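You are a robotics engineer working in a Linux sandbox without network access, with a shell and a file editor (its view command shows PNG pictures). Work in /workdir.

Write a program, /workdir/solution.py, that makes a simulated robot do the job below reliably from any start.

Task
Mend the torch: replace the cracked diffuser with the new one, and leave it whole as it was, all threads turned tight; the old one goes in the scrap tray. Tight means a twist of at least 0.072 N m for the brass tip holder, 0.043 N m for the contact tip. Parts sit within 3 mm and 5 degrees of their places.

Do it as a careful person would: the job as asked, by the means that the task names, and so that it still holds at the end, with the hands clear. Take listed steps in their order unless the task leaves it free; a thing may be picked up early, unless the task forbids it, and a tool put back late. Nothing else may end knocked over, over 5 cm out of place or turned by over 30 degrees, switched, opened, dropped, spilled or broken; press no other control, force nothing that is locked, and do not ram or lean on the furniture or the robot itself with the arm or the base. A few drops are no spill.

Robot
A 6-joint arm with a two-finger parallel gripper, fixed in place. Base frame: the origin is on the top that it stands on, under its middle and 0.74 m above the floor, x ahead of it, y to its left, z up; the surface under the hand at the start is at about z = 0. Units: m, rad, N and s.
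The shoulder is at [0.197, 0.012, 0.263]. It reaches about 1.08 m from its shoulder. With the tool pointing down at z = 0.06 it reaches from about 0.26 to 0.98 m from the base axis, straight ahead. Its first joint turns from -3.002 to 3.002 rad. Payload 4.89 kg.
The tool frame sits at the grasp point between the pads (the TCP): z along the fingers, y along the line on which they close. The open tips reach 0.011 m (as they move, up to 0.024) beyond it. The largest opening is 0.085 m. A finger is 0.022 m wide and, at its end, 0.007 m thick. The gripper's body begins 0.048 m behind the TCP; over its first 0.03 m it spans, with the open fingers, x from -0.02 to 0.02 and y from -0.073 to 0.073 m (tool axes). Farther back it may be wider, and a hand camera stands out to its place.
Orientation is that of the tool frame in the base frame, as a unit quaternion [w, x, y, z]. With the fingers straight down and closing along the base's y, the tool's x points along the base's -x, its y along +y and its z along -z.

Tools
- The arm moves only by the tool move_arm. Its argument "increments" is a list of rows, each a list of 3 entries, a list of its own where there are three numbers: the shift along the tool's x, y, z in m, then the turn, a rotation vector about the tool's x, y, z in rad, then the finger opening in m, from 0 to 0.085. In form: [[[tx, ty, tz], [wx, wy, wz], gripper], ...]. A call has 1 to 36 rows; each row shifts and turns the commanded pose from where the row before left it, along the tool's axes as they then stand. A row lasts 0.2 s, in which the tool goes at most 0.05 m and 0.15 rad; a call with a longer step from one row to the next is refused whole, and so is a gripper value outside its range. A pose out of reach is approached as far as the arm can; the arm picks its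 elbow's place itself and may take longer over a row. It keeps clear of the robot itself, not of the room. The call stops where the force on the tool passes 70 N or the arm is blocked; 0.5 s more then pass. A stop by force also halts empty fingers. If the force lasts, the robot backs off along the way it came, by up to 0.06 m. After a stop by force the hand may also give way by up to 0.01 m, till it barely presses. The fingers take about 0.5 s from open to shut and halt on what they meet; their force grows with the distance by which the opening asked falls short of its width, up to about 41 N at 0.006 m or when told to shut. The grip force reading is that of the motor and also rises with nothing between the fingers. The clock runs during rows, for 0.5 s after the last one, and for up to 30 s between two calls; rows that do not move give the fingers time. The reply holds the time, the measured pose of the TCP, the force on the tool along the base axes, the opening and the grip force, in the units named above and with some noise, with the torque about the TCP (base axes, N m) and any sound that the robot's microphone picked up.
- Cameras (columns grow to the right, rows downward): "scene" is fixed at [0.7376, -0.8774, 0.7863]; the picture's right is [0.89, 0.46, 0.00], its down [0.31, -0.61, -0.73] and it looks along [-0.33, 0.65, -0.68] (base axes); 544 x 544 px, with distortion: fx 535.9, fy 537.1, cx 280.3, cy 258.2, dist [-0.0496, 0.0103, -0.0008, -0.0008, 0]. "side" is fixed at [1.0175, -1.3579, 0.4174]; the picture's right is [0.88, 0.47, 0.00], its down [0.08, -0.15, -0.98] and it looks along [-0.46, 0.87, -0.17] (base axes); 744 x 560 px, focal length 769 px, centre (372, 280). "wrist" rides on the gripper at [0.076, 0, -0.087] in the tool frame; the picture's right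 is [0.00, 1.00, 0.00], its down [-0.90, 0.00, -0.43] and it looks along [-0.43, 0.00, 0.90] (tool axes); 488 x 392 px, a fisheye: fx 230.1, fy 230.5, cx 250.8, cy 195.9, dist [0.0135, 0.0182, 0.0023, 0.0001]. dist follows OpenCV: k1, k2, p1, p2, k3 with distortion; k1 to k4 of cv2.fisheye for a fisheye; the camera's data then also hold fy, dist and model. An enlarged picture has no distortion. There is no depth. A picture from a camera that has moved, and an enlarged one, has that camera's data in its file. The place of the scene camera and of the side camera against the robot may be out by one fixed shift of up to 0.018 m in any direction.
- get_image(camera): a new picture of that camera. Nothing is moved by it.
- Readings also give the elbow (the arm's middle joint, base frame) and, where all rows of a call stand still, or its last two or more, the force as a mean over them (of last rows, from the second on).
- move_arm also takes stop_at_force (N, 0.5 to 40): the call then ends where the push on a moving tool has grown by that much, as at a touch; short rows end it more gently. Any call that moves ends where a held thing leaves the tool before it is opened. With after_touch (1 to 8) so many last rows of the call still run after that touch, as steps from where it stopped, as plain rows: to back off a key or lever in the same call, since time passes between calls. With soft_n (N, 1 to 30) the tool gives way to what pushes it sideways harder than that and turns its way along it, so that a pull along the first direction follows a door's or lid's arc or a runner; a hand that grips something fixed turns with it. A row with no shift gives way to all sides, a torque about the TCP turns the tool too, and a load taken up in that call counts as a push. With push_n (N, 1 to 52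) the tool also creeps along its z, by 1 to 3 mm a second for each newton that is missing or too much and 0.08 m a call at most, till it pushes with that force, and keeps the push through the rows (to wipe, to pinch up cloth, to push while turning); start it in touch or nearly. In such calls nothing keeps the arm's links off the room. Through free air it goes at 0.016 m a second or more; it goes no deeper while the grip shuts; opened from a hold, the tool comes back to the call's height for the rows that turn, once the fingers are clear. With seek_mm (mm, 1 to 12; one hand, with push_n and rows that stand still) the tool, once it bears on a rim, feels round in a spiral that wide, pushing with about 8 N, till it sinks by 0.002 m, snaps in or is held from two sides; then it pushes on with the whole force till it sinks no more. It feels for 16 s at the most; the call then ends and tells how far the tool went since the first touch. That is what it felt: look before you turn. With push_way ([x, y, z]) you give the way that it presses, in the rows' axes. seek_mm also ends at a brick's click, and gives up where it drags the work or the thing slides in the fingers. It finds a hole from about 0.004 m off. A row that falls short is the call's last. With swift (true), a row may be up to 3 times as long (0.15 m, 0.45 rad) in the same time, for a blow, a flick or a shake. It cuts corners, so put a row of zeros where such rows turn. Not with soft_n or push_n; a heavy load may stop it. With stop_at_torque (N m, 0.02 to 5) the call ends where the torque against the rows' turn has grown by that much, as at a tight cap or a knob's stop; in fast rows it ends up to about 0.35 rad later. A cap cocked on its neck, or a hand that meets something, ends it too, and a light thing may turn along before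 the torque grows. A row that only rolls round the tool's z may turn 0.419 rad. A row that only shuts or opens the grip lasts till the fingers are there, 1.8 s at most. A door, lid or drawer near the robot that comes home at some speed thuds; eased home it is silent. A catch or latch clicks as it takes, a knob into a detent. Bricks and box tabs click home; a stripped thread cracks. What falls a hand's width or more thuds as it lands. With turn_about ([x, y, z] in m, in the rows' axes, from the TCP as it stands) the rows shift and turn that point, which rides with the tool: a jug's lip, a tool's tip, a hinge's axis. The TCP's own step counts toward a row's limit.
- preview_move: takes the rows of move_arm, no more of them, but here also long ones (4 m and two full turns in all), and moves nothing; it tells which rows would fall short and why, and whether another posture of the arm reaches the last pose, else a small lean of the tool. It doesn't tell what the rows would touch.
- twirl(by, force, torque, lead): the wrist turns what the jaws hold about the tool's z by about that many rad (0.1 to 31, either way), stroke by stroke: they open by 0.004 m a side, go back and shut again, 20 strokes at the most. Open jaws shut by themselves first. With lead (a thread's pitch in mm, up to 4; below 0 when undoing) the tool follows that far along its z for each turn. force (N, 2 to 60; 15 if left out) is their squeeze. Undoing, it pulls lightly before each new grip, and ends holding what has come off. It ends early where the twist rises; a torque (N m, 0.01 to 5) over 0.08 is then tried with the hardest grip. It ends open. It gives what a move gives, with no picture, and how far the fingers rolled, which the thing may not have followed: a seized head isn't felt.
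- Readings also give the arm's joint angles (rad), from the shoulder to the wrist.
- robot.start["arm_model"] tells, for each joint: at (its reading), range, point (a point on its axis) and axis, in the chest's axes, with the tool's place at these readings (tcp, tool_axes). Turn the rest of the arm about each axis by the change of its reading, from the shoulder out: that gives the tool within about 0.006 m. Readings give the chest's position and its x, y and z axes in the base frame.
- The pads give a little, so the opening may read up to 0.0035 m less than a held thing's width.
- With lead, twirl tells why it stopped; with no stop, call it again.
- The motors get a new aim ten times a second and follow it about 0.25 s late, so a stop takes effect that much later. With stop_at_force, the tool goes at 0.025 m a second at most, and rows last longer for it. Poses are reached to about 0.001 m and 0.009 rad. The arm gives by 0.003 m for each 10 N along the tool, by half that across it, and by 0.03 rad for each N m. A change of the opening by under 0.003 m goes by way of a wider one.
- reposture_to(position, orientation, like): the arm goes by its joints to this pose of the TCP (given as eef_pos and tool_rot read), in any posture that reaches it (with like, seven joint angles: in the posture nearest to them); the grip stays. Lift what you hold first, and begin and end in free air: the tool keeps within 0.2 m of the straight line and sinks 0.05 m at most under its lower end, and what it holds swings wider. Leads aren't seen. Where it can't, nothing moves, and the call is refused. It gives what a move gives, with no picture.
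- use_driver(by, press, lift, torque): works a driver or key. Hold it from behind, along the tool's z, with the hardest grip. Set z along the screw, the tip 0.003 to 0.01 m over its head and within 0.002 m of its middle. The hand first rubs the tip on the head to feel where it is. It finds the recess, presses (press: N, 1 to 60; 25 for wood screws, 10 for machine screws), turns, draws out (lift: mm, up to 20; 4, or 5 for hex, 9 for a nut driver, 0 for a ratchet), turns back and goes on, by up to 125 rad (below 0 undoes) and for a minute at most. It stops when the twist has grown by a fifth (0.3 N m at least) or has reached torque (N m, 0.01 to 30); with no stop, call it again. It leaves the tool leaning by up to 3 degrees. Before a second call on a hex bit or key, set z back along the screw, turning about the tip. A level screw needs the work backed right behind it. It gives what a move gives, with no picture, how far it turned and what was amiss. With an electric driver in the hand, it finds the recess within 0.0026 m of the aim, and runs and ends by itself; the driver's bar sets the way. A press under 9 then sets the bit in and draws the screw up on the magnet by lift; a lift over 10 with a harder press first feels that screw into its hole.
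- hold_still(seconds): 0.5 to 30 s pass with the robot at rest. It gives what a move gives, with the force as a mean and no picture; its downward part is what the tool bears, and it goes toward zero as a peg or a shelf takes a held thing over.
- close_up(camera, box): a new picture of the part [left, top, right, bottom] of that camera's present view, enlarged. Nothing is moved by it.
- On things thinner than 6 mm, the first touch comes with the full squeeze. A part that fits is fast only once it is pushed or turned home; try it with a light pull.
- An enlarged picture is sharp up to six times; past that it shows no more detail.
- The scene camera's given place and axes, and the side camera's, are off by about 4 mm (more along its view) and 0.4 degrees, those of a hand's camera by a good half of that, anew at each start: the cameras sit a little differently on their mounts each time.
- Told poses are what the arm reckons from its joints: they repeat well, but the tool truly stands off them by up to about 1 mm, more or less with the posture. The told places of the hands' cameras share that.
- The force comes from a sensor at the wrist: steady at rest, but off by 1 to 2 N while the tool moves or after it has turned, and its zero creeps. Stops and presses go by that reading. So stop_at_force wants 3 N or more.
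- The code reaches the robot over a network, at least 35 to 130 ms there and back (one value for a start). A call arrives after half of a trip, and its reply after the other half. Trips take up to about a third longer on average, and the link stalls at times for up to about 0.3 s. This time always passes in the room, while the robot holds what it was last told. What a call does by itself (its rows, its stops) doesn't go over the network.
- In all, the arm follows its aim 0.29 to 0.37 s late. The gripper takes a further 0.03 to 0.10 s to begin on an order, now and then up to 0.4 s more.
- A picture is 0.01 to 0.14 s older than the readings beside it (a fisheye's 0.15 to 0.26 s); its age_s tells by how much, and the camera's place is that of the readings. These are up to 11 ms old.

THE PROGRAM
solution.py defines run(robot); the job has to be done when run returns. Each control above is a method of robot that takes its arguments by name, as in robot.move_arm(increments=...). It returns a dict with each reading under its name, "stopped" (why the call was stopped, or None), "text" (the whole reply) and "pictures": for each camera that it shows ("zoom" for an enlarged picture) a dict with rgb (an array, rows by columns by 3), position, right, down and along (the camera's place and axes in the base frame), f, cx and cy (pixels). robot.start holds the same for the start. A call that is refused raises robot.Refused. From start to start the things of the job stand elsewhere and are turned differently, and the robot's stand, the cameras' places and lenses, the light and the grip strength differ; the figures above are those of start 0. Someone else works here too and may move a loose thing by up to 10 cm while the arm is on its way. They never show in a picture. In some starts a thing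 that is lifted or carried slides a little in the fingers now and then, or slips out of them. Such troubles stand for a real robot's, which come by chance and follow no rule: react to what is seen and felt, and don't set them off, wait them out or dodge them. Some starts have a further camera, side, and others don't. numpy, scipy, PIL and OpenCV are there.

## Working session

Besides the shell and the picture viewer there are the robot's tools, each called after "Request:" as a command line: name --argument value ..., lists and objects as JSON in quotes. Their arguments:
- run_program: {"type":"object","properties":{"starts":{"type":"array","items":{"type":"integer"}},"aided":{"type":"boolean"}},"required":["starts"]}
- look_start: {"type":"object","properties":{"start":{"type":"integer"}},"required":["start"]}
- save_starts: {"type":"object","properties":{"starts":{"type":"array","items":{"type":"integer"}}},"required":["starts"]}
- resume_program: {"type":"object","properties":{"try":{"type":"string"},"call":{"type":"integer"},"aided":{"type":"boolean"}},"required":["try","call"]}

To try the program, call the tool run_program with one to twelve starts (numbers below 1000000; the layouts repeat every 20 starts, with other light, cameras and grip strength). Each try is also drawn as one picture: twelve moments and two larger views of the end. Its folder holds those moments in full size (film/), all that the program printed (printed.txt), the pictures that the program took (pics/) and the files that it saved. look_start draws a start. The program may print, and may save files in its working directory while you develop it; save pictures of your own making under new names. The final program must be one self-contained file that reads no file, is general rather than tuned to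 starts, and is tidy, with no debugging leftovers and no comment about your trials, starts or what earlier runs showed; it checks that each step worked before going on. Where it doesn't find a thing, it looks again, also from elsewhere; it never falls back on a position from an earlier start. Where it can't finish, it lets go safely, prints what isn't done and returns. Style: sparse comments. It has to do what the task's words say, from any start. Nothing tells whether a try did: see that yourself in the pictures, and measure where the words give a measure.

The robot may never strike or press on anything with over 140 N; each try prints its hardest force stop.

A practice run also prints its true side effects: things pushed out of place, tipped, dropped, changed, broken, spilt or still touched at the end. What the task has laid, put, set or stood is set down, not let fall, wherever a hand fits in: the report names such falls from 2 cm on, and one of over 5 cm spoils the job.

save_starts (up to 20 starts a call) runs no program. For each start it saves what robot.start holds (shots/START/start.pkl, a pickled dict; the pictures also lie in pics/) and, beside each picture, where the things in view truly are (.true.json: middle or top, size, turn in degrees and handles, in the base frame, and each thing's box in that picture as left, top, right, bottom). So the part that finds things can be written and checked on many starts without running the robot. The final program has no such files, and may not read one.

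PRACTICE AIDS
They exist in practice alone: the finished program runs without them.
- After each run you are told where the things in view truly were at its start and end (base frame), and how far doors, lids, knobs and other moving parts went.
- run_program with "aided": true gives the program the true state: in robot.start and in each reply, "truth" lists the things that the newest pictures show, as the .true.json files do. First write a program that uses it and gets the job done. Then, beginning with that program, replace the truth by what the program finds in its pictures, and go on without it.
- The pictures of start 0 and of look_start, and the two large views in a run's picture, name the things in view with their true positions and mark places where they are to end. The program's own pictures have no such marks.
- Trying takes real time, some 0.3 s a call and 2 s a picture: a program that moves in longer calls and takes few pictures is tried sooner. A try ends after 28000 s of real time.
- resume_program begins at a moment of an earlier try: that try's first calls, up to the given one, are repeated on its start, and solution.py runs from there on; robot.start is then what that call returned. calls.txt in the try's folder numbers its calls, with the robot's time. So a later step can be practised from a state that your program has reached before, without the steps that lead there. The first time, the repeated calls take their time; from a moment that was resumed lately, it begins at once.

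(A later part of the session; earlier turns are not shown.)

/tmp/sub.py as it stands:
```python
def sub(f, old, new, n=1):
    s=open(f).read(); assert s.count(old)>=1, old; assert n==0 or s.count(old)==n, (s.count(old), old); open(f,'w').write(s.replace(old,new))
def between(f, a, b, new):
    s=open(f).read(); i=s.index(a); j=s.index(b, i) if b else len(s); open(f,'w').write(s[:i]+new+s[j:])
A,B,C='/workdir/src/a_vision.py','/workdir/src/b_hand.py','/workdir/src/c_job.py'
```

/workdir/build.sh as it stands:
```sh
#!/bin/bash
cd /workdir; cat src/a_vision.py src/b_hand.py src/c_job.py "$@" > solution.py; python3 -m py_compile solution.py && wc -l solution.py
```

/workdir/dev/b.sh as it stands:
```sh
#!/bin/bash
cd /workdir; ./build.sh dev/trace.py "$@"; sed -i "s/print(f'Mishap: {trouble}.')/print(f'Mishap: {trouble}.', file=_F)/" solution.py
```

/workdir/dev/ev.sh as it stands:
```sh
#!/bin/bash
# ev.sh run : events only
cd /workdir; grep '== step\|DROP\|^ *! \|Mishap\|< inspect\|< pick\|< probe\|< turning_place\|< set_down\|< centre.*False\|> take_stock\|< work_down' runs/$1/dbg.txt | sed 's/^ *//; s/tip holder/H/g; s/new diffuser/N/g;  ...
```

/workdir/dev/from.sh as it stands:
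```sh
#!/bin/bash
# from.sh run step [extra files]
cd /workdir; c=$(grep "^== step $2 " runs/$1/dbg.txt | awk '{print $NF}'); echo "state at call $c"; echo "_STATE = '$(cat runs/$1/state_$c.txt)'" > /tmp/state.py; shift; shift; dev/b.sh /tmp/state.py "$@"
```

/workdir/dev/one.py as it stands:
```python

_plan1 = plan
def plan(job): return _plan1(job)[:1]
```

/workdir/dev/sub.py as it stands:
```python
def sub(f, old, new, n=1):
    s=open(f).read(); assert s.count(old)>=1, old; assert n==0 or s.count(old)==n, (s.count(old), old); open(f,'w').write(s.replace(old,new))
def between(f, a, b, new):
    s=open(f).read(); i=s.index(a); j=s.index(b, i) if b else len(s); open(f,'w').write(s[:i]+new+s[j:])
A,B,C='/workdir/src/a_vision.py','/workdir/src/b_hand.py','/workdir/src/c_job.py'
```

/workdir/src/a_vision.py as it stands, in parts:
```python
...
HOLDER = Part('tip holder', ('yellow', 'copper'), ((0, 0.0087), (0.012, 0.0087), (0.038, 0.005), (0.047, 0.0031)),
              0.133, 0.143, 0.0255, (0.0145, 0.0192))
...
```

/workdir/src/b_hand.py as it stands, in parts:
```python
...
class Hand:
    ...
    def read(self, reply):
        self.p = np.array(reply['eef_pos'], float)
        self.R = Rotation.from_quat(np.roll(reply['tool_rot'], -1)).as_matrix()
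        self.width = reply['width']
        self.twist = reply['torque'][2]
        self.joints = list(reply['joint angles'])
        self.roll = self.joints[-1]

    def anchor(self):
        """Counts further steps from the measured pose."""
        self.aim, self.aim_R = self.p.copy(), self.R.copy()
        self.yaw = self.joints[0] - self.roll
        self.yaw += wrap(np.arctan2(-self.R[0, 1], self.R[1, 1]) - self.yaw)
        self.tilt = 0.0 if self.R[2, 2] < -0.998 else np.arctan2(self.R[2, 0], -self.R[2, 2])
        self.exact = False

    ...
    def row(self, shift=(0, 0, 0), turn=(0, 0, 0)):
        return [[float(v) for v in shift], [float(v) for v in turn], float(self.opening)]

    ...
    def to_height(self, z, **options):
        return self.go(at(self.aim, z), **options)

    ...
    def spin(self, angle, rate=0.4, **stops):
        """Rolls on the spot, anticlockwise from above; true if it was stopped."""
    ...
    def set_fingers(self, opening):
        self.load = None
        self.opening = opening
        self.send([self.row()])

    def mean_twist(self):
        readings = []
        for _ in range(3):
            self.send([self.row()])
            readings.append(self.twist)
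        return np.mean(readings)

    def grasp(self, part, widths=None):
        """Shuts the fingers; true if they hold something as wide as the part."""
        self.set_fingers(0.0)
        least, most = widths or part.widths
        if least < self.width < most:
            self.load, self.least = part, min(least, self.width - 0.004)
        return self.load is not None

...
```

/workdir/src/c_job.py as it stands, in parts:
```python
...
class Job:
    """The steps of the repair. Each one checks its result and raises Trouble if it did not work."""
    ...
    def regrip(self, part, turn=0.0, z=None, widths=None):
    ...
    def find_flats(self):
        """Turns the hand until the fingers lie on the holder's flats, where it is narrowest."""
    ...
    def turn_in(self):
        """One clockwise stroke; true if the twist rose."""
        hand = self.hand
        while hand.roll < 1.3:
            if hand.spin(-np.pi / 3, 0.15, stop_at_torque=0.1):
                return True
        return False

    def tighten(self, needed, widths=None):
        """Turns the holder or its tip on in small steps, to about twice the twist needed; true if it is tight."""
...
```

```bash
cd /workdir; cat > dev/spring.py <<'E'
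import glob,re,numpy as np
res={}
for f in sorted(glob.glob('runs/0[2-9]*_start*/dbg.txt')):
    prev=None; ks=[]; fs=[]
    txt=open(f).read()
    for l in txt.split('\n'):
        m=re.search(r'#\d+ t\d+ (\S+) p.* q6 (\S+) w\S+ F\[(.*?)\] Tz(\S+)',l)
        if not m: continue
        cur=(m.group(1),float(m.group(2)),float(m.group(4)),np.array(eval(m.group(3))))
        if prev and cur[0] in('spin/centre','spin/regrip') and abs(cur[1]-prev[1])>1.4:
            ks.append((cur[2]-prev[2])/(cur[1]-prev[1])); fs.append(np.linalg.norm(cur[3]-prev[3])/abs(cur[1]-prev[1]))
        prev=cur
    if len(ks)>3: res[int(re.search(r'start(\d+)',f).group(1))]=(np.median(ks),np.median(fs),txt.count('< tighten(0.0720) = False'))
print('; '.join('%d: %.3f %.1f %d'%(k,*v) for k,v in sorted(res.items(),key=lambda kv:kv[1][0])))
E
python3 dev/spring.py; grep -c '> turn_in' runs/042_start47/dbg.txt
```

```text
34: -0.089 2.0 0; 40: -0.064 1.7 0; 31: -0.060 3.3 0; 17: -0.057 2.4 0; 26: -0.042 0.9 0; 28: -0.038 1.1 0; 30: -0.038 3.2 0; 32: -0.038 3.3 0; 49: -0.030 2.0 0; 20: -0.027 2.1 0; 42: -0.025 3.5 0; 35: -0.023 1.3 0; 29: -0.023 1.8 0; 43: -0.019 1.8 0; 13: -0.019 1.9 0; 14: -0.019 0.8 0; 51: -0.017 1.5 0; 3: -0.013 1.0 0; 39: -0.012 3.2 0; 11: -0.007 3.0 0; 12: -0.001 1.9 0; 6: 0.000 0.9 0; 7: 0.001 2.7 0; 24: 0.002 0.8 0; 8: 0.004 2.0 0; 53: 0.005 3.4 0; 41: 0.006 3.4 0; 2: 0.006 1.1 0; 19: 0.007 1.9 0; 23: 0.008 1.7 0; 37: 0.012 0.5 0; 18: 0.012 1.6 0; 48: 0.012 1.9 0; 58: 0.013 2.0 0; 57: 0.014 1.9 0; 25: 0.016 1.7 0; 50: 0.016 0.9 0; 46: 0.017 1.8 0; 0: 0.020 2.4 0; 9: 0.024 1.4 0; 10: 0.025 1.0 0; 52: 0.026 2.4 0; 33: 0.027 1.5 0; 38: 0.030 0.8 0; 55: 0.031 2.1 0; 15: 0.032 3.4 0; 59: 0.036 2.1 0; 36: 0.037 2.3 0; 54: 0.037 1.7 0; 4: 0.039 2.5 0; 5: 0.042 0.9 0; 45: 0.043 1.7 0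; 56: 0.045 1.5 2; 1: 0.048 2.0 0; 16: 0.049 1.5 0; 27: 0.055 0.8 3; 44: 0.060 2.3 0; 47: 0.079 3.7 9
12
```

```bash
cd /workdir; cat > dev/tw.py <<'E'
import glob,re,sys,numpy as np
for f in sorted(sum([glob.glob(f'/workdir/runs/{p}_start*/dbg.txt') for p in sys.argv[1:]],[])):
    L=open(f).read().split('\n'); out=[]
    for i,l in enumerate(L):
        if '< tighten(' in l and 'True' in l:
            j=i
            while '> tighten(' not in L[j]: j-=1
            T=lambda s: float(re.search(r'Tz(\S+)',s).group(1)); Q=lambda s: float(re.search(r'q6 (\S+)',s).group(1))
            sp=[s for s in L[j:i] if 'spin/tighten' in s and 'w0.026' not in s]
            z1=np.mean([T(s) for s in L[i-3:i]])
            pre=[s for s in L[j-2:j] if 'spin/turn_in' in s]
            z0=np.mean([T(s) for s in L[j:i] if 'mean_twist' in s][:3])
            out.append('%s%.2f(%d)'%('stop %.2f '%(T(pre[0])-z0) if pre else '',max(map(T,sp))-z1,len(sp)))
    if out: print(f.split('/')[3][4:],' | '.join(out),'crack' if 'crack' in ''.join(x for x in L if 'sound' in x) else '')
E
python3 dev/tw.py 030 032 033 034 040 042; grep -h -o "sound[^']*" runs/0[34]*/dbg.txt | sort | uniq -c
```

```text
start26 stop -0.10 0.19(6) | 0.11(6) 
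start27 stop -0.04 0.13(10) | 0.12(2) 
start29 stop -0.11 0.16(5) | 0.11(3) 
start30 stop -0.08 0.15(3) | 0.10(4) 
start32 stop -0.11 0.17(3) | 0.11(1) 
start33 stop -0.09 0.16(3) | 0.11(6) 
start34 stop -0.20 0.19(1) | 0.13(9) 
start35 stop -0.09 0.16(5) | 0.12(6) 
start39 stop -0.11 0.18(3) | 0.12(1) 
start40 stop -0.11 0.17(3) | 0.13(16) 
start41 stop -0.08 0.17(6) | 0.11(1) 
start42 stop -0.10 0.14(3) | 0.11(1) 
start43 stop -0.10 0.15(3) | 0.10(6) 
start48 stop -0.10 0.15(4) | 0.09(3) 
start46 stop -0.11 0.16(5) | 0.12(7) 
start47 stop -0.03 0.13(9) | 0.13(3) 
start49 stop -0.09 0.17(6) | 0.09(2) 
start50 stop -0.11 0.15(3) | 0.11(2) 
start51 stop -0.11 0.16(5) | 0.09(5) 
start52 stop -0.09 0.15(4) | 0.12(1) 
start53 stop -0.09 0.15(4) | 0.09(4) 
start54 stop -0.09 0.19(5) | 0.11(1) 
start55 stop -0.07 0.13(3) | 0.11(2) 
start56 stop -0.09 0.15(4) | 0.09(4) 
start57 stop -0.09 0.16(4) | 0.09(1) 
start58 stop -0.09 0.16(5) | 0.09(10) 
start59 stop -0.02 0.19(9) | 0.13(2) 
```

```bash
cd /workdir; grep -l -i "strip\|cracks\|a crack" runs/*/printed.txt runs/*/dbg.txt 2>/dev/null | head; grep -h -o "\['[^]]*\]" runs/042*/dbg.txt | sed 's/row [0-9]*//; s/[0-9.]\+/N/g' | sort | uniq -c | sort -rn | head; for f in dev/e{5,6,7,8,9,10}.py; do echo "== $f"; grep -n -i "torque\|twirl" $f | head -4 | cut -c1-150; done; grep -n "tighten(0.07\|== step 10" runs/042_start49/dbg.txt
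```

```text
    306 ['stopped in : the force on the tool changed by as much a']
     24 ['stopped in : the torque grew by the amount asked; the c']
     12 ['heard: snap']
     12 ['heard: pop']
      4 ['stopped in : the held thing left the tool; the commande']
      1 ['heard: thud']
== dev/e5.py
== dev/e6.py
26:            a.go(yaw=a.cyaw - S/5, stop_at_torque=0.1); out.append((round(a.yaw,2), a.r['eef_pos'][2], a.r['force'][2], a.r['torque'][2], extra(a.r
== dev/e7.py
9:        a.go(yaw=a.cyaw-0.03); out.append(a.r['torque'][2])
10:    a.grip(0.03); print(out, a.r['torque'])
== dev/e8.py
== dev/e9.py
== dev/e10.py
445:   > tighten(0.0720)
462:   < tighten(0.0720) = True
472:== step 10 after call 328
```

```bash
cd /workdir; cat > dev/x2.py <<'E'

def run(robot):
    job = Job(robot); hand = job.hand
    def series(step, n, widths=None):
        hand.set_fingers(0.026); z = hand.mean_twist()
        hand.grasp(HOLDER, widths); out = []
        for _ in range(n):
            r = robot.move_arm(increments=[hand.row(turn=(0, 0, step))]); hand.read(r)
            out.append('%.2f' % (hand.twist - z) + ''.join(l for l in r['text'].split('\n') if 'heard' in l))
        hand.set_fingers(0.026); hand.anchor()
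        print(step, ' '.join(out), 'zero after %.2f' % (hand.mean_twist() - z))
    series(-0.02, 8, (0.008, 0.0125))
    series(0.05, 40, (0.008, 0.0125))
    hand.to_height(0.160)
    job.regrip(HOLDER); job.find_flats()
    series(-0.02, 8)
    hand.spin(2 * np.pi / 3)
    series(0.05, 60)
E
./build.sh dev/x2.py
```

```text
1319 solution.py
```

Request:
resume_program --try "042_start49" --call 344

```text
start 49: the program ran to its end; ended at 630 s after 159 calls; force stops 0; side effects: none; picture: runs/043_start49/film.png
truly, at the start (base frame, m): diffuser middle [0.6, -0.359, 0.01], turned 86.0 degrees; spatter guard middle [0.484, -0.322, 0.146], turned -45.0 degrees; contact tip middle [0.484, -0.322, 0.164], turned -45.0 degrees; copper nozzle middle [0.484, -0.322, 0.135], turned -45.0 degrees; scrap top [0.546, -0.532, 0.004], turned 56.0 degrees; leaflet middle [0.799, -0.188, 0.133], turned -50.0 degrees
truly, at the end (base frame, m): diffuser middle [0.484, -0.322, 0.115], turned 83.0 degrees; insulator ring middle [0.484, -0.322, 0.129], turned -143.0 degrees; spatter guard middle [0.466, -0.461, 0.013], turned -38.0 degrees; brass tip holder middle [0.484, -0.322, 0.144], turned -154.0 degrees; contact tip middle [0.484, -0.322, 0.164], turned -154.0 degrees; copper nozzle middle [0.346, -0.341, 0.046], turned -151.0 degrees; cracked diffuser middle [0.547, -0.529, 0.014], turned -38.0 degrees; scrap top [0.546, -0.532, 0.004], turned 56.0 degrees; scrap tray middle [0.546, -0.532, 0.014], turned 56.0 degrees; leaflet middle [0.799, -0.188, 0.133], turned -50.0 degrees
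-0.02 -0.09 -0.06 -0.06 -0.04 -0.03 -0.05 -0.06 -0.05 zero after -0.01
0.05 0.07 0.06 0.07 0.08 0.07 0.08 0.05 0.03 0.08 0.07 0.05 0.03 0.03 0.05 0.03 0.06 0.09 0.08 0.05 0.02 0.05 0.02 0.08 0.07 0.04 0.02 0.01 0.05 0.06 0.05 0.05 0.05 0.00 0.03 0.03 0.01 0.04 0.03 0.01 0.00 zero after -0.08
-0.02 -0.26 -0.25 -0.14 -0.14 -0.16 -0.12 -0.13 -0.08 zero after 0.00
0.05 0.14 0.16 0.23 0.22 0.28 0.31 0.40 0.40 0.37 0.36 0.33 0.31 0.29 0.29 0.25 0.23 0.17 0.16 0.12 0.08 0.06 0.02 -0.01 -0.06 -0.08 -0.12 -0.18 0.01 0.25 0.36 0.36 0.30 0.33 0.28 0.27 0.25 0.21 0.18 0.15 0.12 0.08 0.06 0.00 -0.04 -0.07 -0.12 -0.15 -0.17 -0.23 -0.04 0.18 0.34 0.30 0.30 0.27 0.23 0.21 0.12 0.15 0.13 zero after -0.11
```

```bash
cd /workdir; python3 - <<'E'
exec(open('dev/sub.py').read())
sub(C,'''        """One clockwise stroke; true if the twist rose."""
        hand = self.hand
        while hand.roll < 1.3:
            if hand.spin(-np.pi / 3, 0.15, stop_at_torque=0.1):
''','''        """One clockwise stroke, in stages as the twist's zero shifts with the wrist; true if the twist rose."""
        hand = self.hand
        while hand.roll < 1.3:
            if hand.spin(-np.pi / 5, 0.15, stop_at_torque=0.1):
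''')
E
dev/from.sh 042_start47 9 dev/one.py
```

```text
state at call 210
1381 solution.py
```

Request:
resume_program --try "042_start47" --call 210

```text
start 47: the program ran to its end; ended at 488 s after 125 calls; force stops 0; side effects: none; picture: runs/044_start47/film.png
truly, at the start (base frame, m): diffuser middle [0.414, -0.392, 0.01], turned -99.0 degrees; contact tip middle [0.414, -0.251, 0.164], turned -45.0 degrees; copper nozzle middle [0.414, -0.251, 0.135], turned -45.0 degrees; scrap top [0.547, -0.289, 0.004], turned -41.0 degrees
truly, at the end (base frame, m): diffuser middle [0.414, -0.251, 0.115], turned -103.0 degrees; insulator ring middle [0.414, -0.251, 0.129], turned -115.0 degrees; spatter guard middle [0.396, -0.112, 0.013], turned -40.0 degrees; brass tip holder middle [0.414, -0.251, 0.144], turned 19.0 degrees; contact tip middle [0.414, -0.251, 0.164], turned 19.0 degrees; copper nozzle middle [0.276, -0.268, 0.046], turned -155.0 degrees; cracked diffuser middle [0.549, -0.286, 0.014], turned -62.0 degrees; scrap top [0.547, -0.289, 0.004], turned -41.0 degrees; scrap tray middle [0.547, -0.289, 0.014], turned -41.0 degrees; leaflet middle [0.614, 0.001, 0.133], turned -34.0 degrees
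The torch is mended.
```

```bash
cd /workdir; grep '< turn_in\|> turn_in\|< tighten\|< probe' runs/044_start47/dbg.txt | tr -d '\n' | tr -s ' '; echo; python3 dev/tw.py 044; grep -c '> turn_in' runs/042*/dbg.txt | sed 's/.*://' | tr '\n' ' '; dev/b.sh dev/torture.py
```

```text
 > turn_in() < turn_in() = False > turn_in() < turn_in() = False > turn_in() < turn_in() = False > turn_in() < turn_in() = False > turn_in() < turn_in() = False > turn_in() < turn_in() = True < tighten(0.0720) = True < probe(tip holder) = -0.0004
start47 stop 0.01 0.18(7) 
12 7 7 7 7 7 9 7 8 7 7 6 1407 solution.py
```

Request:
run_program --starts '[60,61,62,63,64,65,66,67,68,69,70,71]'

```text
start 60: the program ran to its end; ended at 1833 s after 1416 calls; force stops 0; side effects: none; picture: runs/045_start60/film.png
truly, at the start (base frame, m): diffuser middle [0.567, -0.261, 0.01], turned -96.0 degrees; spatter guard middle [0.484, -0.251, 0.146], turned -45.0 degrees; contact tip middle [0.484, -0.251, 0.164], turned -45.0 degrees; copper nozzle middle [0.484, -0.251, 0.135], turned -45.0 degrees; scrap top [0.607, -0.409, 0.004], turned -128.0 degrees; scrap tray middle [0.607, -0.409, 0.014], turned -128.0 degrees; leaflet middle [0.668, -0.05, 0.133], turned -25.0 degrees
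truly, at the end (base frame, m): diffuser middle [0.484, -0.251, 0.115], turned 130.0 degrees; contact tip middle [0.484, -0.251, 0.164], turned 111.0 degrees; copper nozzle middle [0.484, -0.252, 0.135], turned -94.0 degrees; cracked diffuser middle [0.61, -0.41, 0.014], turned -58.0 degrees; scrap top [0.607, -0.409, 0.004], turned -128.0 degrees; scrap tray middle [0.607, -0.409, 0.014], turned -128.0 degrees; leaflet middle [0.67, -0.045, 0.133], turned -24.0 degrees
DROP noz aside 31
DROP tip aside 309
DROP ins aside 430
DROP new aside 574
DROP tip aside 748
DROP noz over 1041
The torch is mended.

start 61: the program ran to its end; ended at 883 s after 652 calls; force stops 0; side effects: none; picture: runs/045_start61/film.png
truly, at the start (base frame, m): diffuser middle [0.487, -0.438, 0.01], turned 94.0 degrees; spatter guard middle [0.378, -0.428, 0.146], turned -45.0 degrees; contact tip middle [0.378, -0.428, 0.164], turned -45.0 degrees; copper nozzle middle [0.378, -0.428, 0.135], turned -45.0 degrees; scrap top [0.547, -0.58, 0.004], turned 136.0 degrees; leaflet middle [0.533, -0.221, 0.133], turned -50.0 degrees
truly, at the end (base frame, m): diffuser middle [0.378, -0.427, 0.115], turned 6.0 degrees; contact tip middle [0.378, -0.428, 0.164], turned -149.0 degrees; copper nozzle middle [0.378, -0.428, 0.135], turned -143.0 degrees; cracked diffuser middle [0.55, -0.581, 0.014], turned -76.0 degrees; scrap top [0.547, -0.58, 0.004], turned 136.0 degrees; scrap tray middle [0.547, -0.58, 0.014], turned 136.0 degrees; leaflet middle [0.533, -0.221, 0.133], turned -50.0 degrees
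DROP tip aside 125
DROP spa aside 513
The torch is mended.

start 62: the program ran to its end; ended at 1008 s after 732 calls; force stops 0; side effects: none; picture: runs/045_start62/film.png
truly, at the start (base frame, m): diffuser middle [0.369, -0.253, 0.01], turned -110.0 degrees; spatter guard middle [0.378, -0.357, 0.146], turned -45.0 degrees; contact tip middle [0.378, -0.357, 0.164], turned -45.0 degrees; copper nozzle middle [0.378, -0.357, 0.135], turned -45.0 degrees; scrap top [0.52, -0.445, 0.004], turned 139.0 degrees; leaflet middle [0.58, -0.113, 0.133], turned -44.0 degrees
truly, at the end (base frame, m): diffuser middle [0.378, -0.357, 0.115], turned -112.0 degrees; spatter guard middle [0.378, -0.357, 0.146], turned -158.0 degrees; contact tip middle [0.378, -0.357, 0.164], turned -148.0 degrees; copper nozzle middle [0.378, -0.358, 0.135], turned 22.0 degrees; cracked diffuser middle [0.522, -0.445, 0.014], turned -66.0 degrees; scrap top [0.52, -0.445, 0.004], turned 139.0 degrees; scrap tray middle [0.52, -0.445, 0.014], turned 139.0 degrees; leaflet middle [0.58, -0.113, 0.133], turned -44.0 degrees
DROP noz over 29
DROP ins aside 149
DROP ins aside 281
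DROP spa over 509
The torch is mended.

start 63: the program ran to its end; ended at 964 s after 682 calls; force stops 0; side effects: none; picture: runs/045_start63/film.png
truly, at the start (base frame, m): diffuser middle [0.464, -0.622, 0.01], turned 0.0 degrees; contact tip middle [0.343, -0.392, 0.164], turned -45.0 degrees; copper nozzle middle [0.343, -0.392, 0.135], turned -45.0 degrees; scrap top [0.462, -0.397, 0.004], turned 9.0 degrees; leaflet middle [0.62, -0.129, 0.133], turned -36.0 degrees
truly, at the end (base frame, m): diffuser middle [0.343, -0.393, 0.115], turned 1.0 degrees; contact tip middle [0.343, -0.392, 0.164], turned -123.0 degrees; copper nozzle middle [0.343, -0.392, 0.135], turned -168.0 degrees; cracked diffuser middle [0.466, -0.398, 0.014], turned -49.0 degrees; scrap top [0.462, -0.397, 0.004], turned 9.0 degrees; scrap tray middle [0.462, -0.397, 0.014], turned 9.0 degrees; leaflet middle [0.62, -0.129, 0.133], turned -36.0 degrees
DROP noz over 28
DROP ins over 349
The torch is mended.

start 64: the program ran to its end; ended at 2204 s after 1595 calls; force stops 0; side effects: none; picture: runs/045_start64/film.png
truly, at the start (base frame, m): diffuser middle [0.57, -0.309, 0.01], turned 171.0 degrees; spatter guard middle [0.484, -0.322, 0.146], turned -45.0 degrees; contact tip middle [0.484, -0.322, 0.164], turned -45.0 degrees; copper nozzle middle [0.484, -0.322, 0.135], turned -45.0 degrees; scrap top [0.576, -0.499, 0.004], turned -172.0 degrees; leaflet middle [0.648, -0.159, 0.133], turned -35.0 degrees
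truly, at the end (base frame, m): diffuser middle [0.484, -0.322, 0.115], turned 142.0 degrees; spatter guard middle [0.484, -0.322, 0.146], turned 168.0 degrees; contact tip middle [0.484, -0.322, 0.164], turned -74.0 degrees; copper nozzle middle [0.485, -0.322, 0.135], turned -16.0 degrees; cracked diffuser middle [0.577, -0.496, 0.014], turned -43.0 degrees; scrap top [0.576, -0.499, 0.004], turned -172.0 degrees; scrap tray middle [0.576, -0.499, 0.014], turned -172.0 degrees; leaflet middle [0.648, -0.159, 0.133], turned -35.0 degrees
DROP noz aside 30
DROP spa aside 120
DROP tip aside 305
DROP ins aside 475
DROP new over 793
DROP ins over 1254
DROP spa over 1446
The torch is mended.

start 65: the program ran to its end; ended at 2001 s after 1478 calls; force stops 0; side effects: none; picture: runs/045_start65/film.png
truly, at the start (base frame, m): diffuser middle [0.458, -0.335, 0.01], turned 27.0 degrees; spatter guard middle [0.414, -0.392, 0.146], turned -45.0 degrees; contact tip middle [0.414, -0.392, 0.164], turned -45.0 degrees; copper nozzle middle [0.414, -0.392, 0.135], turned -45.0 degrees; scrap top [0.393, -0.542, 0.004], turned 131.0 degrees; scrap tray middle [0.393, -0.542, 0.014], turned 131.0 degrees
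truly, at the end (base frame, m): diffuser middle [0.414, -0.393, 0.115], turned 60.0 degrees; insulator ring middle [0.414, -0.393, 0.129], turned 106.0 degrees; spatter guard middle [0.851, -0.533, 0.011], turned -77.0 degrees; brass tip holder middle [0.414, -0.392, 0.144], turned -83.0 degrees; contact tip middle [0.414, -0.392, 0.164], turned -83.0 degrees; copper nozzle middle [0.276, -0.411, 0.046], turned -91.0 degrees; cracked diffuser middle [0.392, -0.54, 0.014], turned -61.0 degrees; scrap top [0.393, -0.542, 0.004], turned 131.0 degrees; scrap tray middle [0.393, -0.542, 0.014], turned 131.0 degrees
DROP noz aside 31
DROP ins aside 219
DROP new over 374
DROP spa aside 623
Stopped: too many mishaps with the spatter guard. Not done: fit the spatter guard; fit the nozzle; see the cracked diffuser in the tray.

start 66: the program ran to its end; ended at 1558 s after 1088 calls; force stops 0; side effects: none; picture: runs/045_start66/film.png
truly, at the start (base frame, m): diffuser middle [0.384, -0.315, 0.01], turned 115.0 degrees; spatter guard middle [0.449, -0.357, 0.146], turned -45.0 degrees; contact tip middle [0.449, -0.357, 0.164], turned -45.0 degrees; copper nozzle middle [0.449, -0.357, 0.135], turned -45.0 degrees; scrap top [0.629, -0.46, 0.004], turned -45.0 degrees
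truly, at the end (base frame, m): diffuser middle [0.449, -0.357, 0.115], turned 86.0 degrees; contact tip middle [0.449, -0.357, 0.164], turned 40.0 degrees; copper nozzle middle [0.449, -0.358, 0.135], turned -45.0 degrees; cracked diffuser middle [0.632, -0.462, 0.014], turned -53.0 degrees; scrap top [0.629, -0.46, 0.004], turned -45.0 degrees; scrap tray middle [0.629, -0.46, 0.014], turned -45.0 degrees
DROP noz aside 31
DROP spa aside 102
DROP ins aside 339
DROP tip over 427
DROP spa over 780
The torch is mended.

start 67: the program ran to its end; ended at 970 s after 755 calls; force stops 0; side effects: none; picture: runs/045_start67/film.png
truly, at the start (base frame, m): diffuser middle [0.414, -0.392, 0.01], turned -99.0 degrees; contact tip middle [0.414, -0.251, 0.164], turned -45.0 degrees; copper nozzle middle [0.414, -0.251, 0.135], turned -45.0 degrees; scrap top [0.547, -0.289, 0.004], turned -41.0 degrees
truly, at the end (base frame, m): diffuser middle [0.414, -0.251, 0.115], turned -85.0 degrees; contact tip middle [0.414, -0.251, 0.164], turned -43.0 degrees; copper nozzle middle [0.414, -0.251, 0.135], turned -154.0 degrees; cracked diffuser middle [0.549, -0.289, 0.014], turned -89.0 degrees; scrap top [0.547, -0.289, 0.004], turned -41.0 degrees; scrap tray middle [0.547, -0.289, 0.014], turned -41.0 degrees; leaflet middle [0.614, 0.001, 0.133], turned -34.0 degrees
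DROP tip over 447
The torch is mended.

start 68: the program ran to its end; ended at 1296 s after 902 calls; force stops 0; side effects: none; picture: runs/045_start68/film.png
truly, at the start (base frame, m): diffuser middle [0.614, 0.285, 0.01], turned 87.0 degrees; contact tip middle [0.57, 0.165, 0.164], turned 0.0 degrees; copper nozzle middle [0.57, 0.165, 0.135], turned 0.0 degrees; scrap top [0.806, 0.105, 0.004], turned -118.0 degrees; leaflet middle [0.46, 0.505, 0.133], turned 16.0 degrees
truly, at the end (base frame, m): diffuser middle [0.57, 0.165, 0.115], turned -3.0 degrees; contact tip middle [0.57, 0.165, 0.164], turned 104.0 degrees; copper nozzle middle [0.57, 0.165, 0.135], turned 38.0 degrees; cracked diffuser middle [0.807, 0.109, 0.014], turned -6.0 degrees; scrap top [0.806, 0.105, 0.004], turned -118.0 degrees; scrap tray middle [0.806, 0.105, 0.014], turned -118.0 degrees
DROP noz aside 32
DROP new aside 250
DROP ins aside 396
DROP tip over 499
DROP noz over 850
The torch is mended.

start 69: the program ran to its end; ended at 905 s after 666 calls; force stops 1, the hardest at 70 N; side effects: none; picture: runs/045_start69/film.png
truly, at the start (base frame, m): diffuser middle [0.6, -0.359, 0.01], turned 86.0 degrees; copper nozzle middle [0.484, -0.322, 0.135], turned -45.0 degrees; scrap top [0.546, -0.532, 0.004], turned 56.0 degrees
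truly, at the end (base frame, m): diffuser middle [0.484, -0.322, 0.115], turned 82.0 degrees; contact tip middle [0.484, -0.322, 0.164], turned -164.0 degrees; copper nozzle middle [0.485, -0.322, 0.135], turned -148.0 degrees; cracked diffuser middle [0.547, -0.532, 0.014], turned -64.0 degrees; scrap top [0.546, -0.532, 0.004], turned 56.0 degrees; scrap tray middle [0.546, -0.532, 0.014], turned 56.0 degrees
DROP spa aside 45
DROP tip over 359
DROP spa aside 572
The torch is mended.

start 70: the program ran to its end; ended at 1689 s after 1203 calls; force stops 0; side effects: th ring on the floor; picture: runs/045_start70/film.png
truly, at the start (base frame, m): diffuser middle [0.45, -0.502, 0.01], turned -13.0 degrees; spatter guard middle [0.414, -0.392, 0.146], turned -45.0 degrees; contact tip middle [0.414, -0.392, 0.164], turned -45.0 degrees; copper nozzle middle [0.414, -0.392, 0.135], turned -45.0 degrees; scrap top [0.548, -0.414, 0.004], turned -37.0 degrees; leaflet middle [0.724, -0.273, 0.133], turned -37.0 degrees
truly, at the end (base frame, m): diffuser middle [0.45, -0.502, 0.01], turned -13.0 degrees; spatter guard middle [0.368, -0.525, 0.013], turned -6.0 degrees; brass tip holder middle [0.389, -0.254, 0.011], turned -109.0 degrees; contact tip middle [0.389, -0.254, 0.031], turned -109.0 degrees; copper nozzle middle [0.269, -0.311, 0.046], turned 14.0 degrees; cracked diffuser middle [0.414, -0.392, 0.115], turned -45.0 degrees; scrap top [0.548, -0.414, 0.004], turned -37.0 degrees; scrap tray middle [0.548, -0.414, 0.014], turned -37.0 degrees
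DROP noz aside 31
DROP spa aside 129
DROP ins over 361
Stopped: too many mishaps with the insulator ring. Not done: take off the insulator ring; take off the cracked diffuser; fit the new diffuser; fit the insulator ring; fit the tip holder; tighten the contact tip; fit the spatter guard; fit the nozzle; see the cracked diffuser in the tray.

start 71: the program ran to its end; ended at 1074 s after 777 calls; force stops 0; side effects: none; picture: runs/045_start71/film.png
truly, at the start (base frame, m): diffuser middle [0.485, -0.546, 0.01], turned 135.0 degrees; spatter guard middle [0.414, -0.392, 0.146], turned -45.0 degrees; contact tip middle [0.414, -0.392, 0.164], turned -45.0 degrees; copper nozzle middle [0.414, -0.392, 0.135], turned -45.0 degrees; scrap top [0.466, -0.325, 0.004], turned 146.0 degrees; leaflet middle [0.543, -0.099, 0.133], turned -48.0 degrees
truly, at the end (base frame, m): diffuser middle [0.413, -0.392, 0.115], turned 132.0 degrees; spatter guard middle [0.414, -0.392, 0.146], turned -28.0 degrees; contact tip middle [0.414, -0.392, 0.164], turned -84.0 degrees; copper nozzle middle [0.414, -0.392, 0.135], turned -87.0 degrees; cracked diffuser middle [0.467, -0.324, 0.014], turned -65.0 degrees; scrap top [0.466, -0.325, 0.004], turned 146.0 degrees; scrap tray middle [0.466, -0.325, 0.014], turned 146.0 degrees; leaflet middle [0.543, -0.099, 0.133], turned -48.0 degrees
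DROP noz aside 31
DROP tip over 205
DROP ins aside 303
DROP ins aside 486
DROP spa over 705
The torch is mended.
```

```bash
cd /workdir; echo 65; dev/ev.sh 045_start65 110 | sed -n '/== step 11/,$p' | grep -v turning_place | head -30; echo 70; dev/ev.sh 045_start70 110 | sed -n '/== step 5/,$p' | grep -v turning_place| head -24; echo 69; grep -B3 -A3 '70 N\|passed\|limit' runs/045_start69/dbg.txt | cut -c1-170 | head -20
```

```text
65
== step 11 after call 598
< inspect(G S(0.4945 -0.5061 None 1.75)) = S(0.4970 -0.5043 None 0.18)
< pick(G [0.497, -0.5043, 0.03] -0.4088) = True
DROP G aside call 623
! put_on Slipped('x')
Mishap: x.
< probe(G) = None
> take_stock([,])
< inspect(Z S(0.2792 -0.4085 None 1.87)) = S(0.2728 -0.4073 None 2.82)
< pick(Z [0.2728, -0.4073, 0.071] -1.3849) = True
< set_down(Z [0.5244, -0.4769] 0.0710) = True
< inspect(G S(0.2792 -0.4085 None 0.00)) = None
> take_stock([,])
! fetch Trouble('the G was not found')
! put_on Trouble('the G was not found')
Mishap: the G was not found.
< probe(G) = None
> take_stock([,])
< inspect(Z S(0.5203 -0.4779 None 1.43)) = S(0.5233 -0.4771 None 0.65)
< pick(Z [0.5233, -0.4771, 0.071] -0.0926) = True
< set_down(Z [0.2754, -0.4109] 0.0710) = True
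< inspect(G S(0.5203 -0.4779 None 0.00)) = None
> take_stock([,])
! fetch Trouble('the G was not found')
! put_on Trouble('the G was not found')
Mishap: the G was not found.
< probe(G) = None
> take_stock([,])
< inspect(Z S(0.2788 -0.4091 None 2.02)) = S(0.2747 -0.4116 None 0.65)
< pick(Z [0.2747, -0.4116, 0.071] -1.3826) = True
70
== step 5 after call 352
DROP R over call 361
! take_off Slipped('x')
Mishap: x.
< probe(R) = None
> take_stock([,])
< inspect(Z S(0.2758 -0.4099 None 1.39)) = S(0.2728 -0.4101 None 1.68)
< pick(Z [0.2728, -0.4101, 0.071] -1.3861) = True
< set_down(Z [0.5776, -0.5334] 0.0710) = True
< inspect(R S(0.2758 -0.4099 None 0.00)) = None
> take_stock([,])
! fetch Trouble('the R was not found')
! take_off Trouble('the R was not found')
Mishap: the R was not found.
< probe(R) = None
> take_stock([,])
< inspect(Z S(0.5741 -0.5292 None 1.23)) = S(0.5770 -0.5315 None 1.80)
< pick(Z [0.577, -0.5315, 0.071] -0.9809) = True
< set_down(Z [0.2746, -0.4104] 0.0710) = True
< inspect(R S(0.5741 -0.5292 None 0.00)) = None
> take_stock([,])
! fetch Trouble('the R was not found')
! take_off Trouble('the R was not found')
Mishap: the R was not found.
69
   . #161 t228 travel/over_torch p[0.4842, -0.3223, 0.2218] q6 2.00 w0.0397 F[0.1, -0.7, -0.6] Tz0.030 
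   . #162 t229 realign/travel p[0.4852, -0.3223, 0.2214] q6 2.00 w0.0397 F[0.3, -0.5, -0.9] Tz0.030 
   . #163 t230 travel/over_torch p[0.4853, -0.3227, 0.1598] q6 2.00 w0.0397 F[0.0, -0.8, -0.3] Tz0.040 
   . #164 t231 set_fingers/grasp p[0.4849, -0.3216, 0.1598] q6 2.00 w0.0197 F[0.2, -0.7, -0.6] Tz0.030 ['stops so far: 1, the hardest at 70 N', 'stopped in row 1: the for
  ! take_hold Trouble('the arm was stopped on its way')
 ! take_off Trouble('the arm was stopped on its way')
Mishap: the arm was stopped on its way.
 > let_go()
  . #165 t232 set_fingers/let_go p[0.485, -0.3217, 0.1598] q6 2.00 w0.0405 F[0.3, -0.7, -0.7] Tz0.020 ['stops so far: 1, the hardest at 70 N']
  . #166 t233 let_go/persist p[0.4851, -0.3214, 0.2403] q6 2.00 w0.0405 F[-0.2, -0.5, -1.2] Tz0.010 ['stops so far: 1, the hardest at 70 N']
 > probe(tip holder)
  . #167 t234 travel/over_torch p[0.4852, -0.3223, 0.24] q6 2.00 w0.0405 F[-0.1, -0.1, -1.0] Tz0.020 ['stops so far: 1, the hardest at 70 N']
  . #168 t235 realign/travel p[0.4852, -0.3223, 0.24] q6 2.00 w0.0405 F[-0.1, -0.3, -1.1] Tz0.020 
  . #169 t236 travel/over_torch p[0.4852, -0.3222, 0.22] q6 2.00 w0.0405 F[-0.1, -0.7, -0.6] Tz0.040 ['stops so far: 1, the hardest at 70 N']
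  . #170 t237 set_fingers/probe p[0.4852, -0.3222, 0.22] q6 2.00 w0.0000 F[0.1, -0.6, -0.4] Tz0.040 ['stops so far: 1, the hardest at 70 N']
  . #171 t239 touch/probe p[0.4852, -0.3224, 0.2042] q6 2.00 w0.0000 F[0.0, -0.1, 0.9] Tz0.010 ['stops so far: 1, the hardest at 70 N', 'stopped in row 1: the force on th
  . #172 t240 probe/persist p[0.4852, -0.3226, 0.21] q6 2.00 w0.0000 F[-0.2, 0.1, -0.5] Tz-0.010 ['stops so far: 1, the hardest at 70 N']
 < probe(tip holder) = -0.0006
 > take_off(tip holder -0.0006)
  > take_hold(tip holder -0.0006 -2.9030)
```

```bash
cd /workdir; dev/ev.sh 045_start60 110 | grep -v 'turning_place\|probe\|work_down' | head -120
```

```text
== step 0 after call 0
> take_stock([,])
== step 1 after call 16
== step 2 after call 21
DROP Z aside call 31
! take_off Slipped('x')
Mishap: x.
> take_stock([,])
< inspect(Z S(0.4109 -0.1784 0.76 1.29)) = S(0.4091 -0.1795 0.74 0.58)
< pick(Z [0.3853, -0.2012, 0.026] 0.7412 0.0000 0.0400) = True
! set_down Slipped('the Z slipped out')
! lay_down Slipped('the Z slipped out')
! move_clear Slipped('the Z slipped out')
! turn_over Slipped('the Z slipped out')
! fetch Slipped('the Z slipped out')
! take_off Slipped('the Z slipped out')
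Mishap: the Z slipped out.
< inspect(Z S(0.4091 -0.1795 0.74 0.58)) = None
> take_stock([,])
< inspect(Z S(0.3566 -0.3528 1.6 3.91)) = S(0.3505 -0.3560 1.57 0.46)
< pick(Z [0.3505, -0.378, 0.03] -1.5708 -0.5236 0.0500) = True
< set_down(Z [0.4245, -0.3825] 0.0300 -0.4644 1.0472) = True
< inspect(Z S(0.4102 -0.3753 None 0.00)) = S(0.4094 -0.3740 None 0.72)
< pick(Z [0.4094, -0.374, 0.071] -1.0829) = True
< set_down(Z [0.3465, -0.2685] 0.0710) = False
< set_down(Z [0.4665, -0.3885] 0.0710) = False
< set_down(Z [0.3735, -0.3345] 0.0710) = False
< set_down(Z [0.3585, -0.1905] 0.0710) = False
< set_down(Z [0.4005, -0.3945] 0.0710) = False
! park Trouble('the Z could not be set down')
! take_off Trouble('the Z could not be set down')
Mishap: the Z could not be set down.
< set_down(Z [0.3465, -0.2685] 0.0710) = False
< set_down(Z [0.4665, -0.3885] 0.0710) = False
< set_down(Z [0.3735, -0.3345] 0.0710) = False
< set_down(Z [0.3585, -0.1905] 0.0710) = False
< set_down(Z [0.4005, -0.3945] 0.0710) = False
! park Trouble('the Z could not be set down')
< inspect(Z S(0.4094 -0.3740 None 0.72)) = S(0.3981 -0.3901 None 0.72)
< pick(Z [0.3981, -0.3901, 0.071] -1.1177) = True
< set_down(Z [0.3465, -0.2685] 0.0710) = True
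== step 3 after call 226
< set_down(G [0.4665, -0.3885] 0.0300) = True
== step 4 after call 239
DROP H aside call 309
! take_off Slipped('x')
Mishap: x.
> take_stock([,])
< inspect(H S(0.6191 -0.3019 None 2.05)) = S(0.6210 -0.3023 None 0.39)
< pick(H [0.621, -0.3023, 0.0255] -1.2249) = True
< centre(H) = False
! set_down Slipped('the H slipped out')
! park Slipped('the H slipped out')
! fetch Slipped('the H slipped out')
! take_off Slipped('the H slipped out')
Mishap: the H slipped out.
< inspect(H S(0.6210 -0.3023 None 0.39)) = S(0.6120 -0.2675 1.55 0.29)
< pick(H [0.6119, -0.2725, 0.028] 1.5509 -0.2618 0.0294) = True
< set_down(H [0.5865, -0.5985] 0.0340 -2.3589 -0.2618) = True
< inspect(H S(0.5865 -0.5985 -2.36 0.00)) = S(0.5842 -0.5996 3.92 0.96)
< pick(H [0.5838, -0.6, 0.03] 0.7781 -0.5236 0.0394) = True
< set_down(H [0.5865, -0.5985] 0.0300 0.7827 1.0472) = True
< inspect(H S(0.5714 -0.6135 None 0.00)) = S(0.5684 -0.6159 None 0.31)
< pick(H [0.5684, -0.6159, 0.0255] -0.9184) = True
< set_down(H [0.6435, -0.2955] 0.0255) = True
== step 5 after call 419
DROP R aside call 430
! take_off Slipped('x')
Mishap: x.
> take_stock([,])
< inspect(R S(0.6512 -0.2605 4.6 1.15)) = S(0.6527 -0.2592 1.38 0.28)
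< pick(R [0.6527, -0.2592, 0.026] 1.3845 0.0000 0.0320) = True
< set_down(R [0.5865, -0.5985] 0.0320 -2.3589 0.0000) = True
< inspect(R S(0.5865 -0.5985 -2.36 0.00)) = S(0.5816 -0.5922 3.96 0.35)
< pick(R [0.5734, -0.601, 0.03] 0.8191 -0.5236 0.0420) = True
< set_down(R [0.5865, -0.5985] 0.0300 0.7827 1.0472) = True
< inspect(R S(0.5723 -0.6126 None 0.00)) = S(0.5744 -0.6094 None 0.22)
< pick(R [0.5744, -0.6094, 0.0255] -1.0376) = True
< set_down(R [0.3825, -0.3945] 0.0255) = True
== step 6 after call 515
< set_down(O [0.6105, -0.4095] 0.0330) = True
== step 7 after call 531
< inspect(N S(0.5675 -0.2601 None 1.93)) = S(0.5674 -0.2606 None 0.32)
< pick(N [0.5674, -0.2606, 0.029] -2.9203) = True
< centre(N) = False
< set_down(N [0.4905, -0.4665] 0.0290) = True
< inspect(N S(0.4905 -0.4665 None 0.00)) = S(0.4904 -0.4659 None 0.28)
< pick(N [0.4904, -0.4659, 0.029] -2.0767) = True
DROP N aside call 574
! put_on Slipped('x')
Mishap: x.
> take_stock([,])
< inspect(N S(0.3707 -0.1872 2.09 2.09)) = S(0.3715 -0.1878 5.31 0.33)
< inspect(Z S(0.3478 -0.2655 None 2.12)) = S(0.3460 -0.2664 None 0.68)
< pick(Z [0.346, -0.2664, 0.071] -1.0978) = True
< set_down(Z [0.2955, -0.2925] 0.0710) = True
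< inspect(N S(0.3715 -0.1878 5.31 0.33)) = S(0.3715 -0.1879 5.32 0.35)
< pick(N [0.3715, -0.1879, 0.026] -0.9658 0.0000 0.0320) = True
< set_down(N [0.5865, -0.5985] 0.0320 -2.3589 0.0000) = True
< inspect(N S(0.5865 -0.5985 3.92 0.00)) = S(0.5852 -0.5987 0.78 0.35)
< pick(N [0.5952, -0.5889, 0.03] -2.3645 -0.5236 0.0420) = True
< set_down(N [0.5865, -0.5985] 0.0300 0.7827 1.0472) = True
< inspect(N S(0.5723 -0.6126 None 0.00)) = S(0.5732 -0.6109 None 0.24)
< pick(N [0.5732, -0.6109, 0.029] -1.0399) = True
== step 8 after call 693
< inspect(R S(0.3821 -0.3922 None 0.86)) = S(0.3819 -0.3936 None 0.27)
< pick(R [0.3819, -0.3936, 0.0255] -0.2404) = True
== step 9 after call 723
< inspect(H S(0.6420 -0.2959 None 1.79)) = S(0.6434 -0.2963 None 0.35)
< pick(H [0.6434, -0.2963, 0.0255] -1.5851) = True
DROP H aside call 748
! put_on Slipped('x')
Mishap: x.
> take_stock([,])
< inspect(H S(0.6516 -0.1782 3.23 1.48)) = S(0.6548 -0.1765 3.19 0.29)
< pick(H [0.6507, -0.1878, 0.028] 1.2227 -0.2618 0.0621) = False
< inspect(H S(0.6548 -0.1765 3.19 0.29)) = S(0.6623 -0.1717 3.52 0.30)
< pick(H [0.6575, -0.1827, 0.028] 1.1592 -0.2618 0.0575) = True
< set_down(H [0.5865, -0.5985] 0.0340 1.5681 -0.2618) = True
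< inspect(H S(0.5865 -0.5985 3.92 0.00)) = S(0.5864 -0.5873 4.7 0.98)
```

```bash
cd /workdir; grep -n -A42 '< pick(nozzle \[0.4094' runs/045_start60/dbg.txt | cut -c1-150 | sed 's/^[0-9]*-  *//'
```

```text
232:   < pick(nozzle [0.4094, -0.374, 0.071] -1.0829) = True
> centre(nozzle)
. #126 t182 set_fingers/centre p[0.4091, -0.374, 0.0714] q6 -0.00 w0.0416 F[-0.2, -0.3, -1.1] Tz0.000 
. #127 t184 spin/centre p[0.4091, -0.3739, 0.0712] q6 1.57 w0.0416 F[-0.2, 0.2, 0.0] Tz-0.020 
. #128 t185 set_fingers/grasp p[0.4091, -0.3739, 0.0714] q6 1.57 w0.0275 F[-0.8, 0.0, -0.3] Tz-0.030 
. #129 t186 set_fingers/centre p[0.4091, -0.3739, 0.0713] q6 1.57 w0.0416 F[-0.9, -0.2, -0.6] Tz-0.020 
. #130 t187 spin/centre p[0.4092, -0.3739, 0.0714] q6 -0.01 w0.0416 F[-1.4, -0.2, -0.5] Tz-0.020 
. #131 t189 set_fingers/grasp p[0.4093, -0.3738, 0.0714] q6 -0.00 w0.0275 F[0.2, 0.4, -0.7] Tz-0.010 
< centre(nozzle) = True
> park(nozzle)
> set_down(nozzle [0.3465, -0.2685] 0.0710)
. #132 t190 travel/hover p[0.4093, -0.374, 0.138] q6 -0.00 w0.0275 F[-0.2, 0.1, -2.1] Tz-0.030 
. #133 t191 travel/hover p[0.3459, -0.2684, 0.1376] q6 0.00 w0.0275 F[-0.9, -0.8, -2.5] Tz-0.020 
. #134 t192 realign/travel p[0.3463, -0.2687, 0.1377] q6 0.00 w0.0275 F[-0.7, -0.4, -1.9] Tz-0.020 
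. #135 t193 travel/hover p[0.3469, -0.2681, 0.111] q6 0.00 w0.0275 F[0.0, 0.0, -1.9] Tz-0.030 
. #136 t195 touch/set_down p[0.3472, -0.2688, 0.0964] q6 0.00 w0.0273 F[0.8, 0.2, 1.1] Tz0.020 ['stopped in row 1: the force on the tool chang
. #137 t196 set_down/park p[0.3465, -0.2682, 0.1107] q6 0.00 w0.0273 F[0.1, -0.2, -2.1] Tz0.000 
< set_down(nozzle [0.3465, -0.2685] 0.0710) = False
> set_down(nozzle [0.4665, -0.3885] 0.0710)
. #138 t197 travel/hover p[0.3462, -0.2681, 0.2677] q6 -0.00 w0.0273 F[-0.5, -0.2, -2.0] Tz0.010 
. #139 t199 travel/hover p[0.4665, -0.3889, 0.2675] q6 0.00 w0.0273 F[-1.0, 0.5, -1.0] Tz0.000 
. #140 t200 realign/travel p[0.4666, -0.3886, 0.2683] q6 -0.01 w0.0273 F[-0.5, 0.4, -0.4] Tz0.030 
. #141 t201 travel/hover p[0.4666, -0.3888, 0.1105] q6 -0.01 w0.0273 F[-0.3, -0.4, -0.9] Tz0.010 
. #142 t203 touch/set_down p[0.4668, -0.389, 0.0983] q6 -0.01 w0.0265 F[0.2, 0.2, 1.3] Tz0.020 ['stopped in row 1: the force on the tool chang
. #143 t204 set_down/park p[0.4664, -0.3883, 0.1101] q6 -0.01 w0.0260 F[0.2, -0.1, -1.4] Tz0.020 
< set_down(nozzle [0.4665, -0.3885] 0.0710) = False
> set_down(nozzle [0.3735, -0.3345] 0.0710)
. #144 t205 travel/hover p[0.4664, -0.3884, 0.1371] q6 -0.01 w0.0260 F[0.2, -0.6, -1.0] Tz-0.010 
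. #145 t206 travel/hover p[0.3733, -0.3338, 0.137] q6 -0.00 w0.0260 F[0.9, -0.2, -1.7] Tz-0.010 
. #146 t207 realign/travel p[0.3736, -0.3342, 0.1377] q6 -0.00 w0.0260 F[0.2, 0.0, -1.7] Tz0.000 
. #147 t208 travel/hover p[0.3739, -0.3346, 0.1107] q6 -0.00 w0.0260 F[0.2, -0.7, -1.3] Tz0.010 
. #148 t209 touch/set_down p[0.3739, -0.3353, 0.0982] q6 -0.00 w0.0260 F[-0.5, 1.0, 1.5] Tz0.010 ['stopped in row 1: the force on the tool cha
. #149 t210 set_down/park p[0.3736, -0.3347, 0.111] q6 -0.00 w0.0260 F[-0.8, 0.9, -1.5] Tz-0.020 
< set_down(nozzle [0.3735, -0.3345] 0.0710) = False
> set_down(nozzle [0.3585, -0.1905] 0.0710)
. #150 t212 travel/hover p[0.3732, -0.3335, 0.2674] q6 -0.00 w0.0260 F[-0.9, 0.5, -0.7] Tz-0.010 
. #151 t213 travel/hover p[0.3585, -0.1904, 0.2674] q6 0.13 w0.0260 F[-0.4, 0.2, -1.2] Tz-0.010 
. #152 t214 realign/travel p[0.3584, -0.1904, 0.2678] q6 0.13 w0.0260 F[-0.9, 0.8, -1.3] Tz-0.020 
. #153 t216 travel/hover p[0.3585, -0.1902, 0.1108] q6 0.13 w0.0260 F[0.4, 1.3, -1.2] Tz0.010 
. #154 t217 touch/set_down p[0.3588, -0.1911, 0.0981] q6 0.13 w0.0260 F[-0.7, -0.3, 1.8] Tz-0.010 ['stopped in row 1: the force on the tool ch
. #155 t218 set_down/park p[0.3584, -0.1902, 0.1112] q6 0.13 w0.0260 F[-1.1, -0.3, -1.6] Tz-0.030 
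< set_down(nozzle [0.3585, -0.1905] 0.0710) = False
> set_down(nozzle [0.4005, -0.3945] 0.0710)
```

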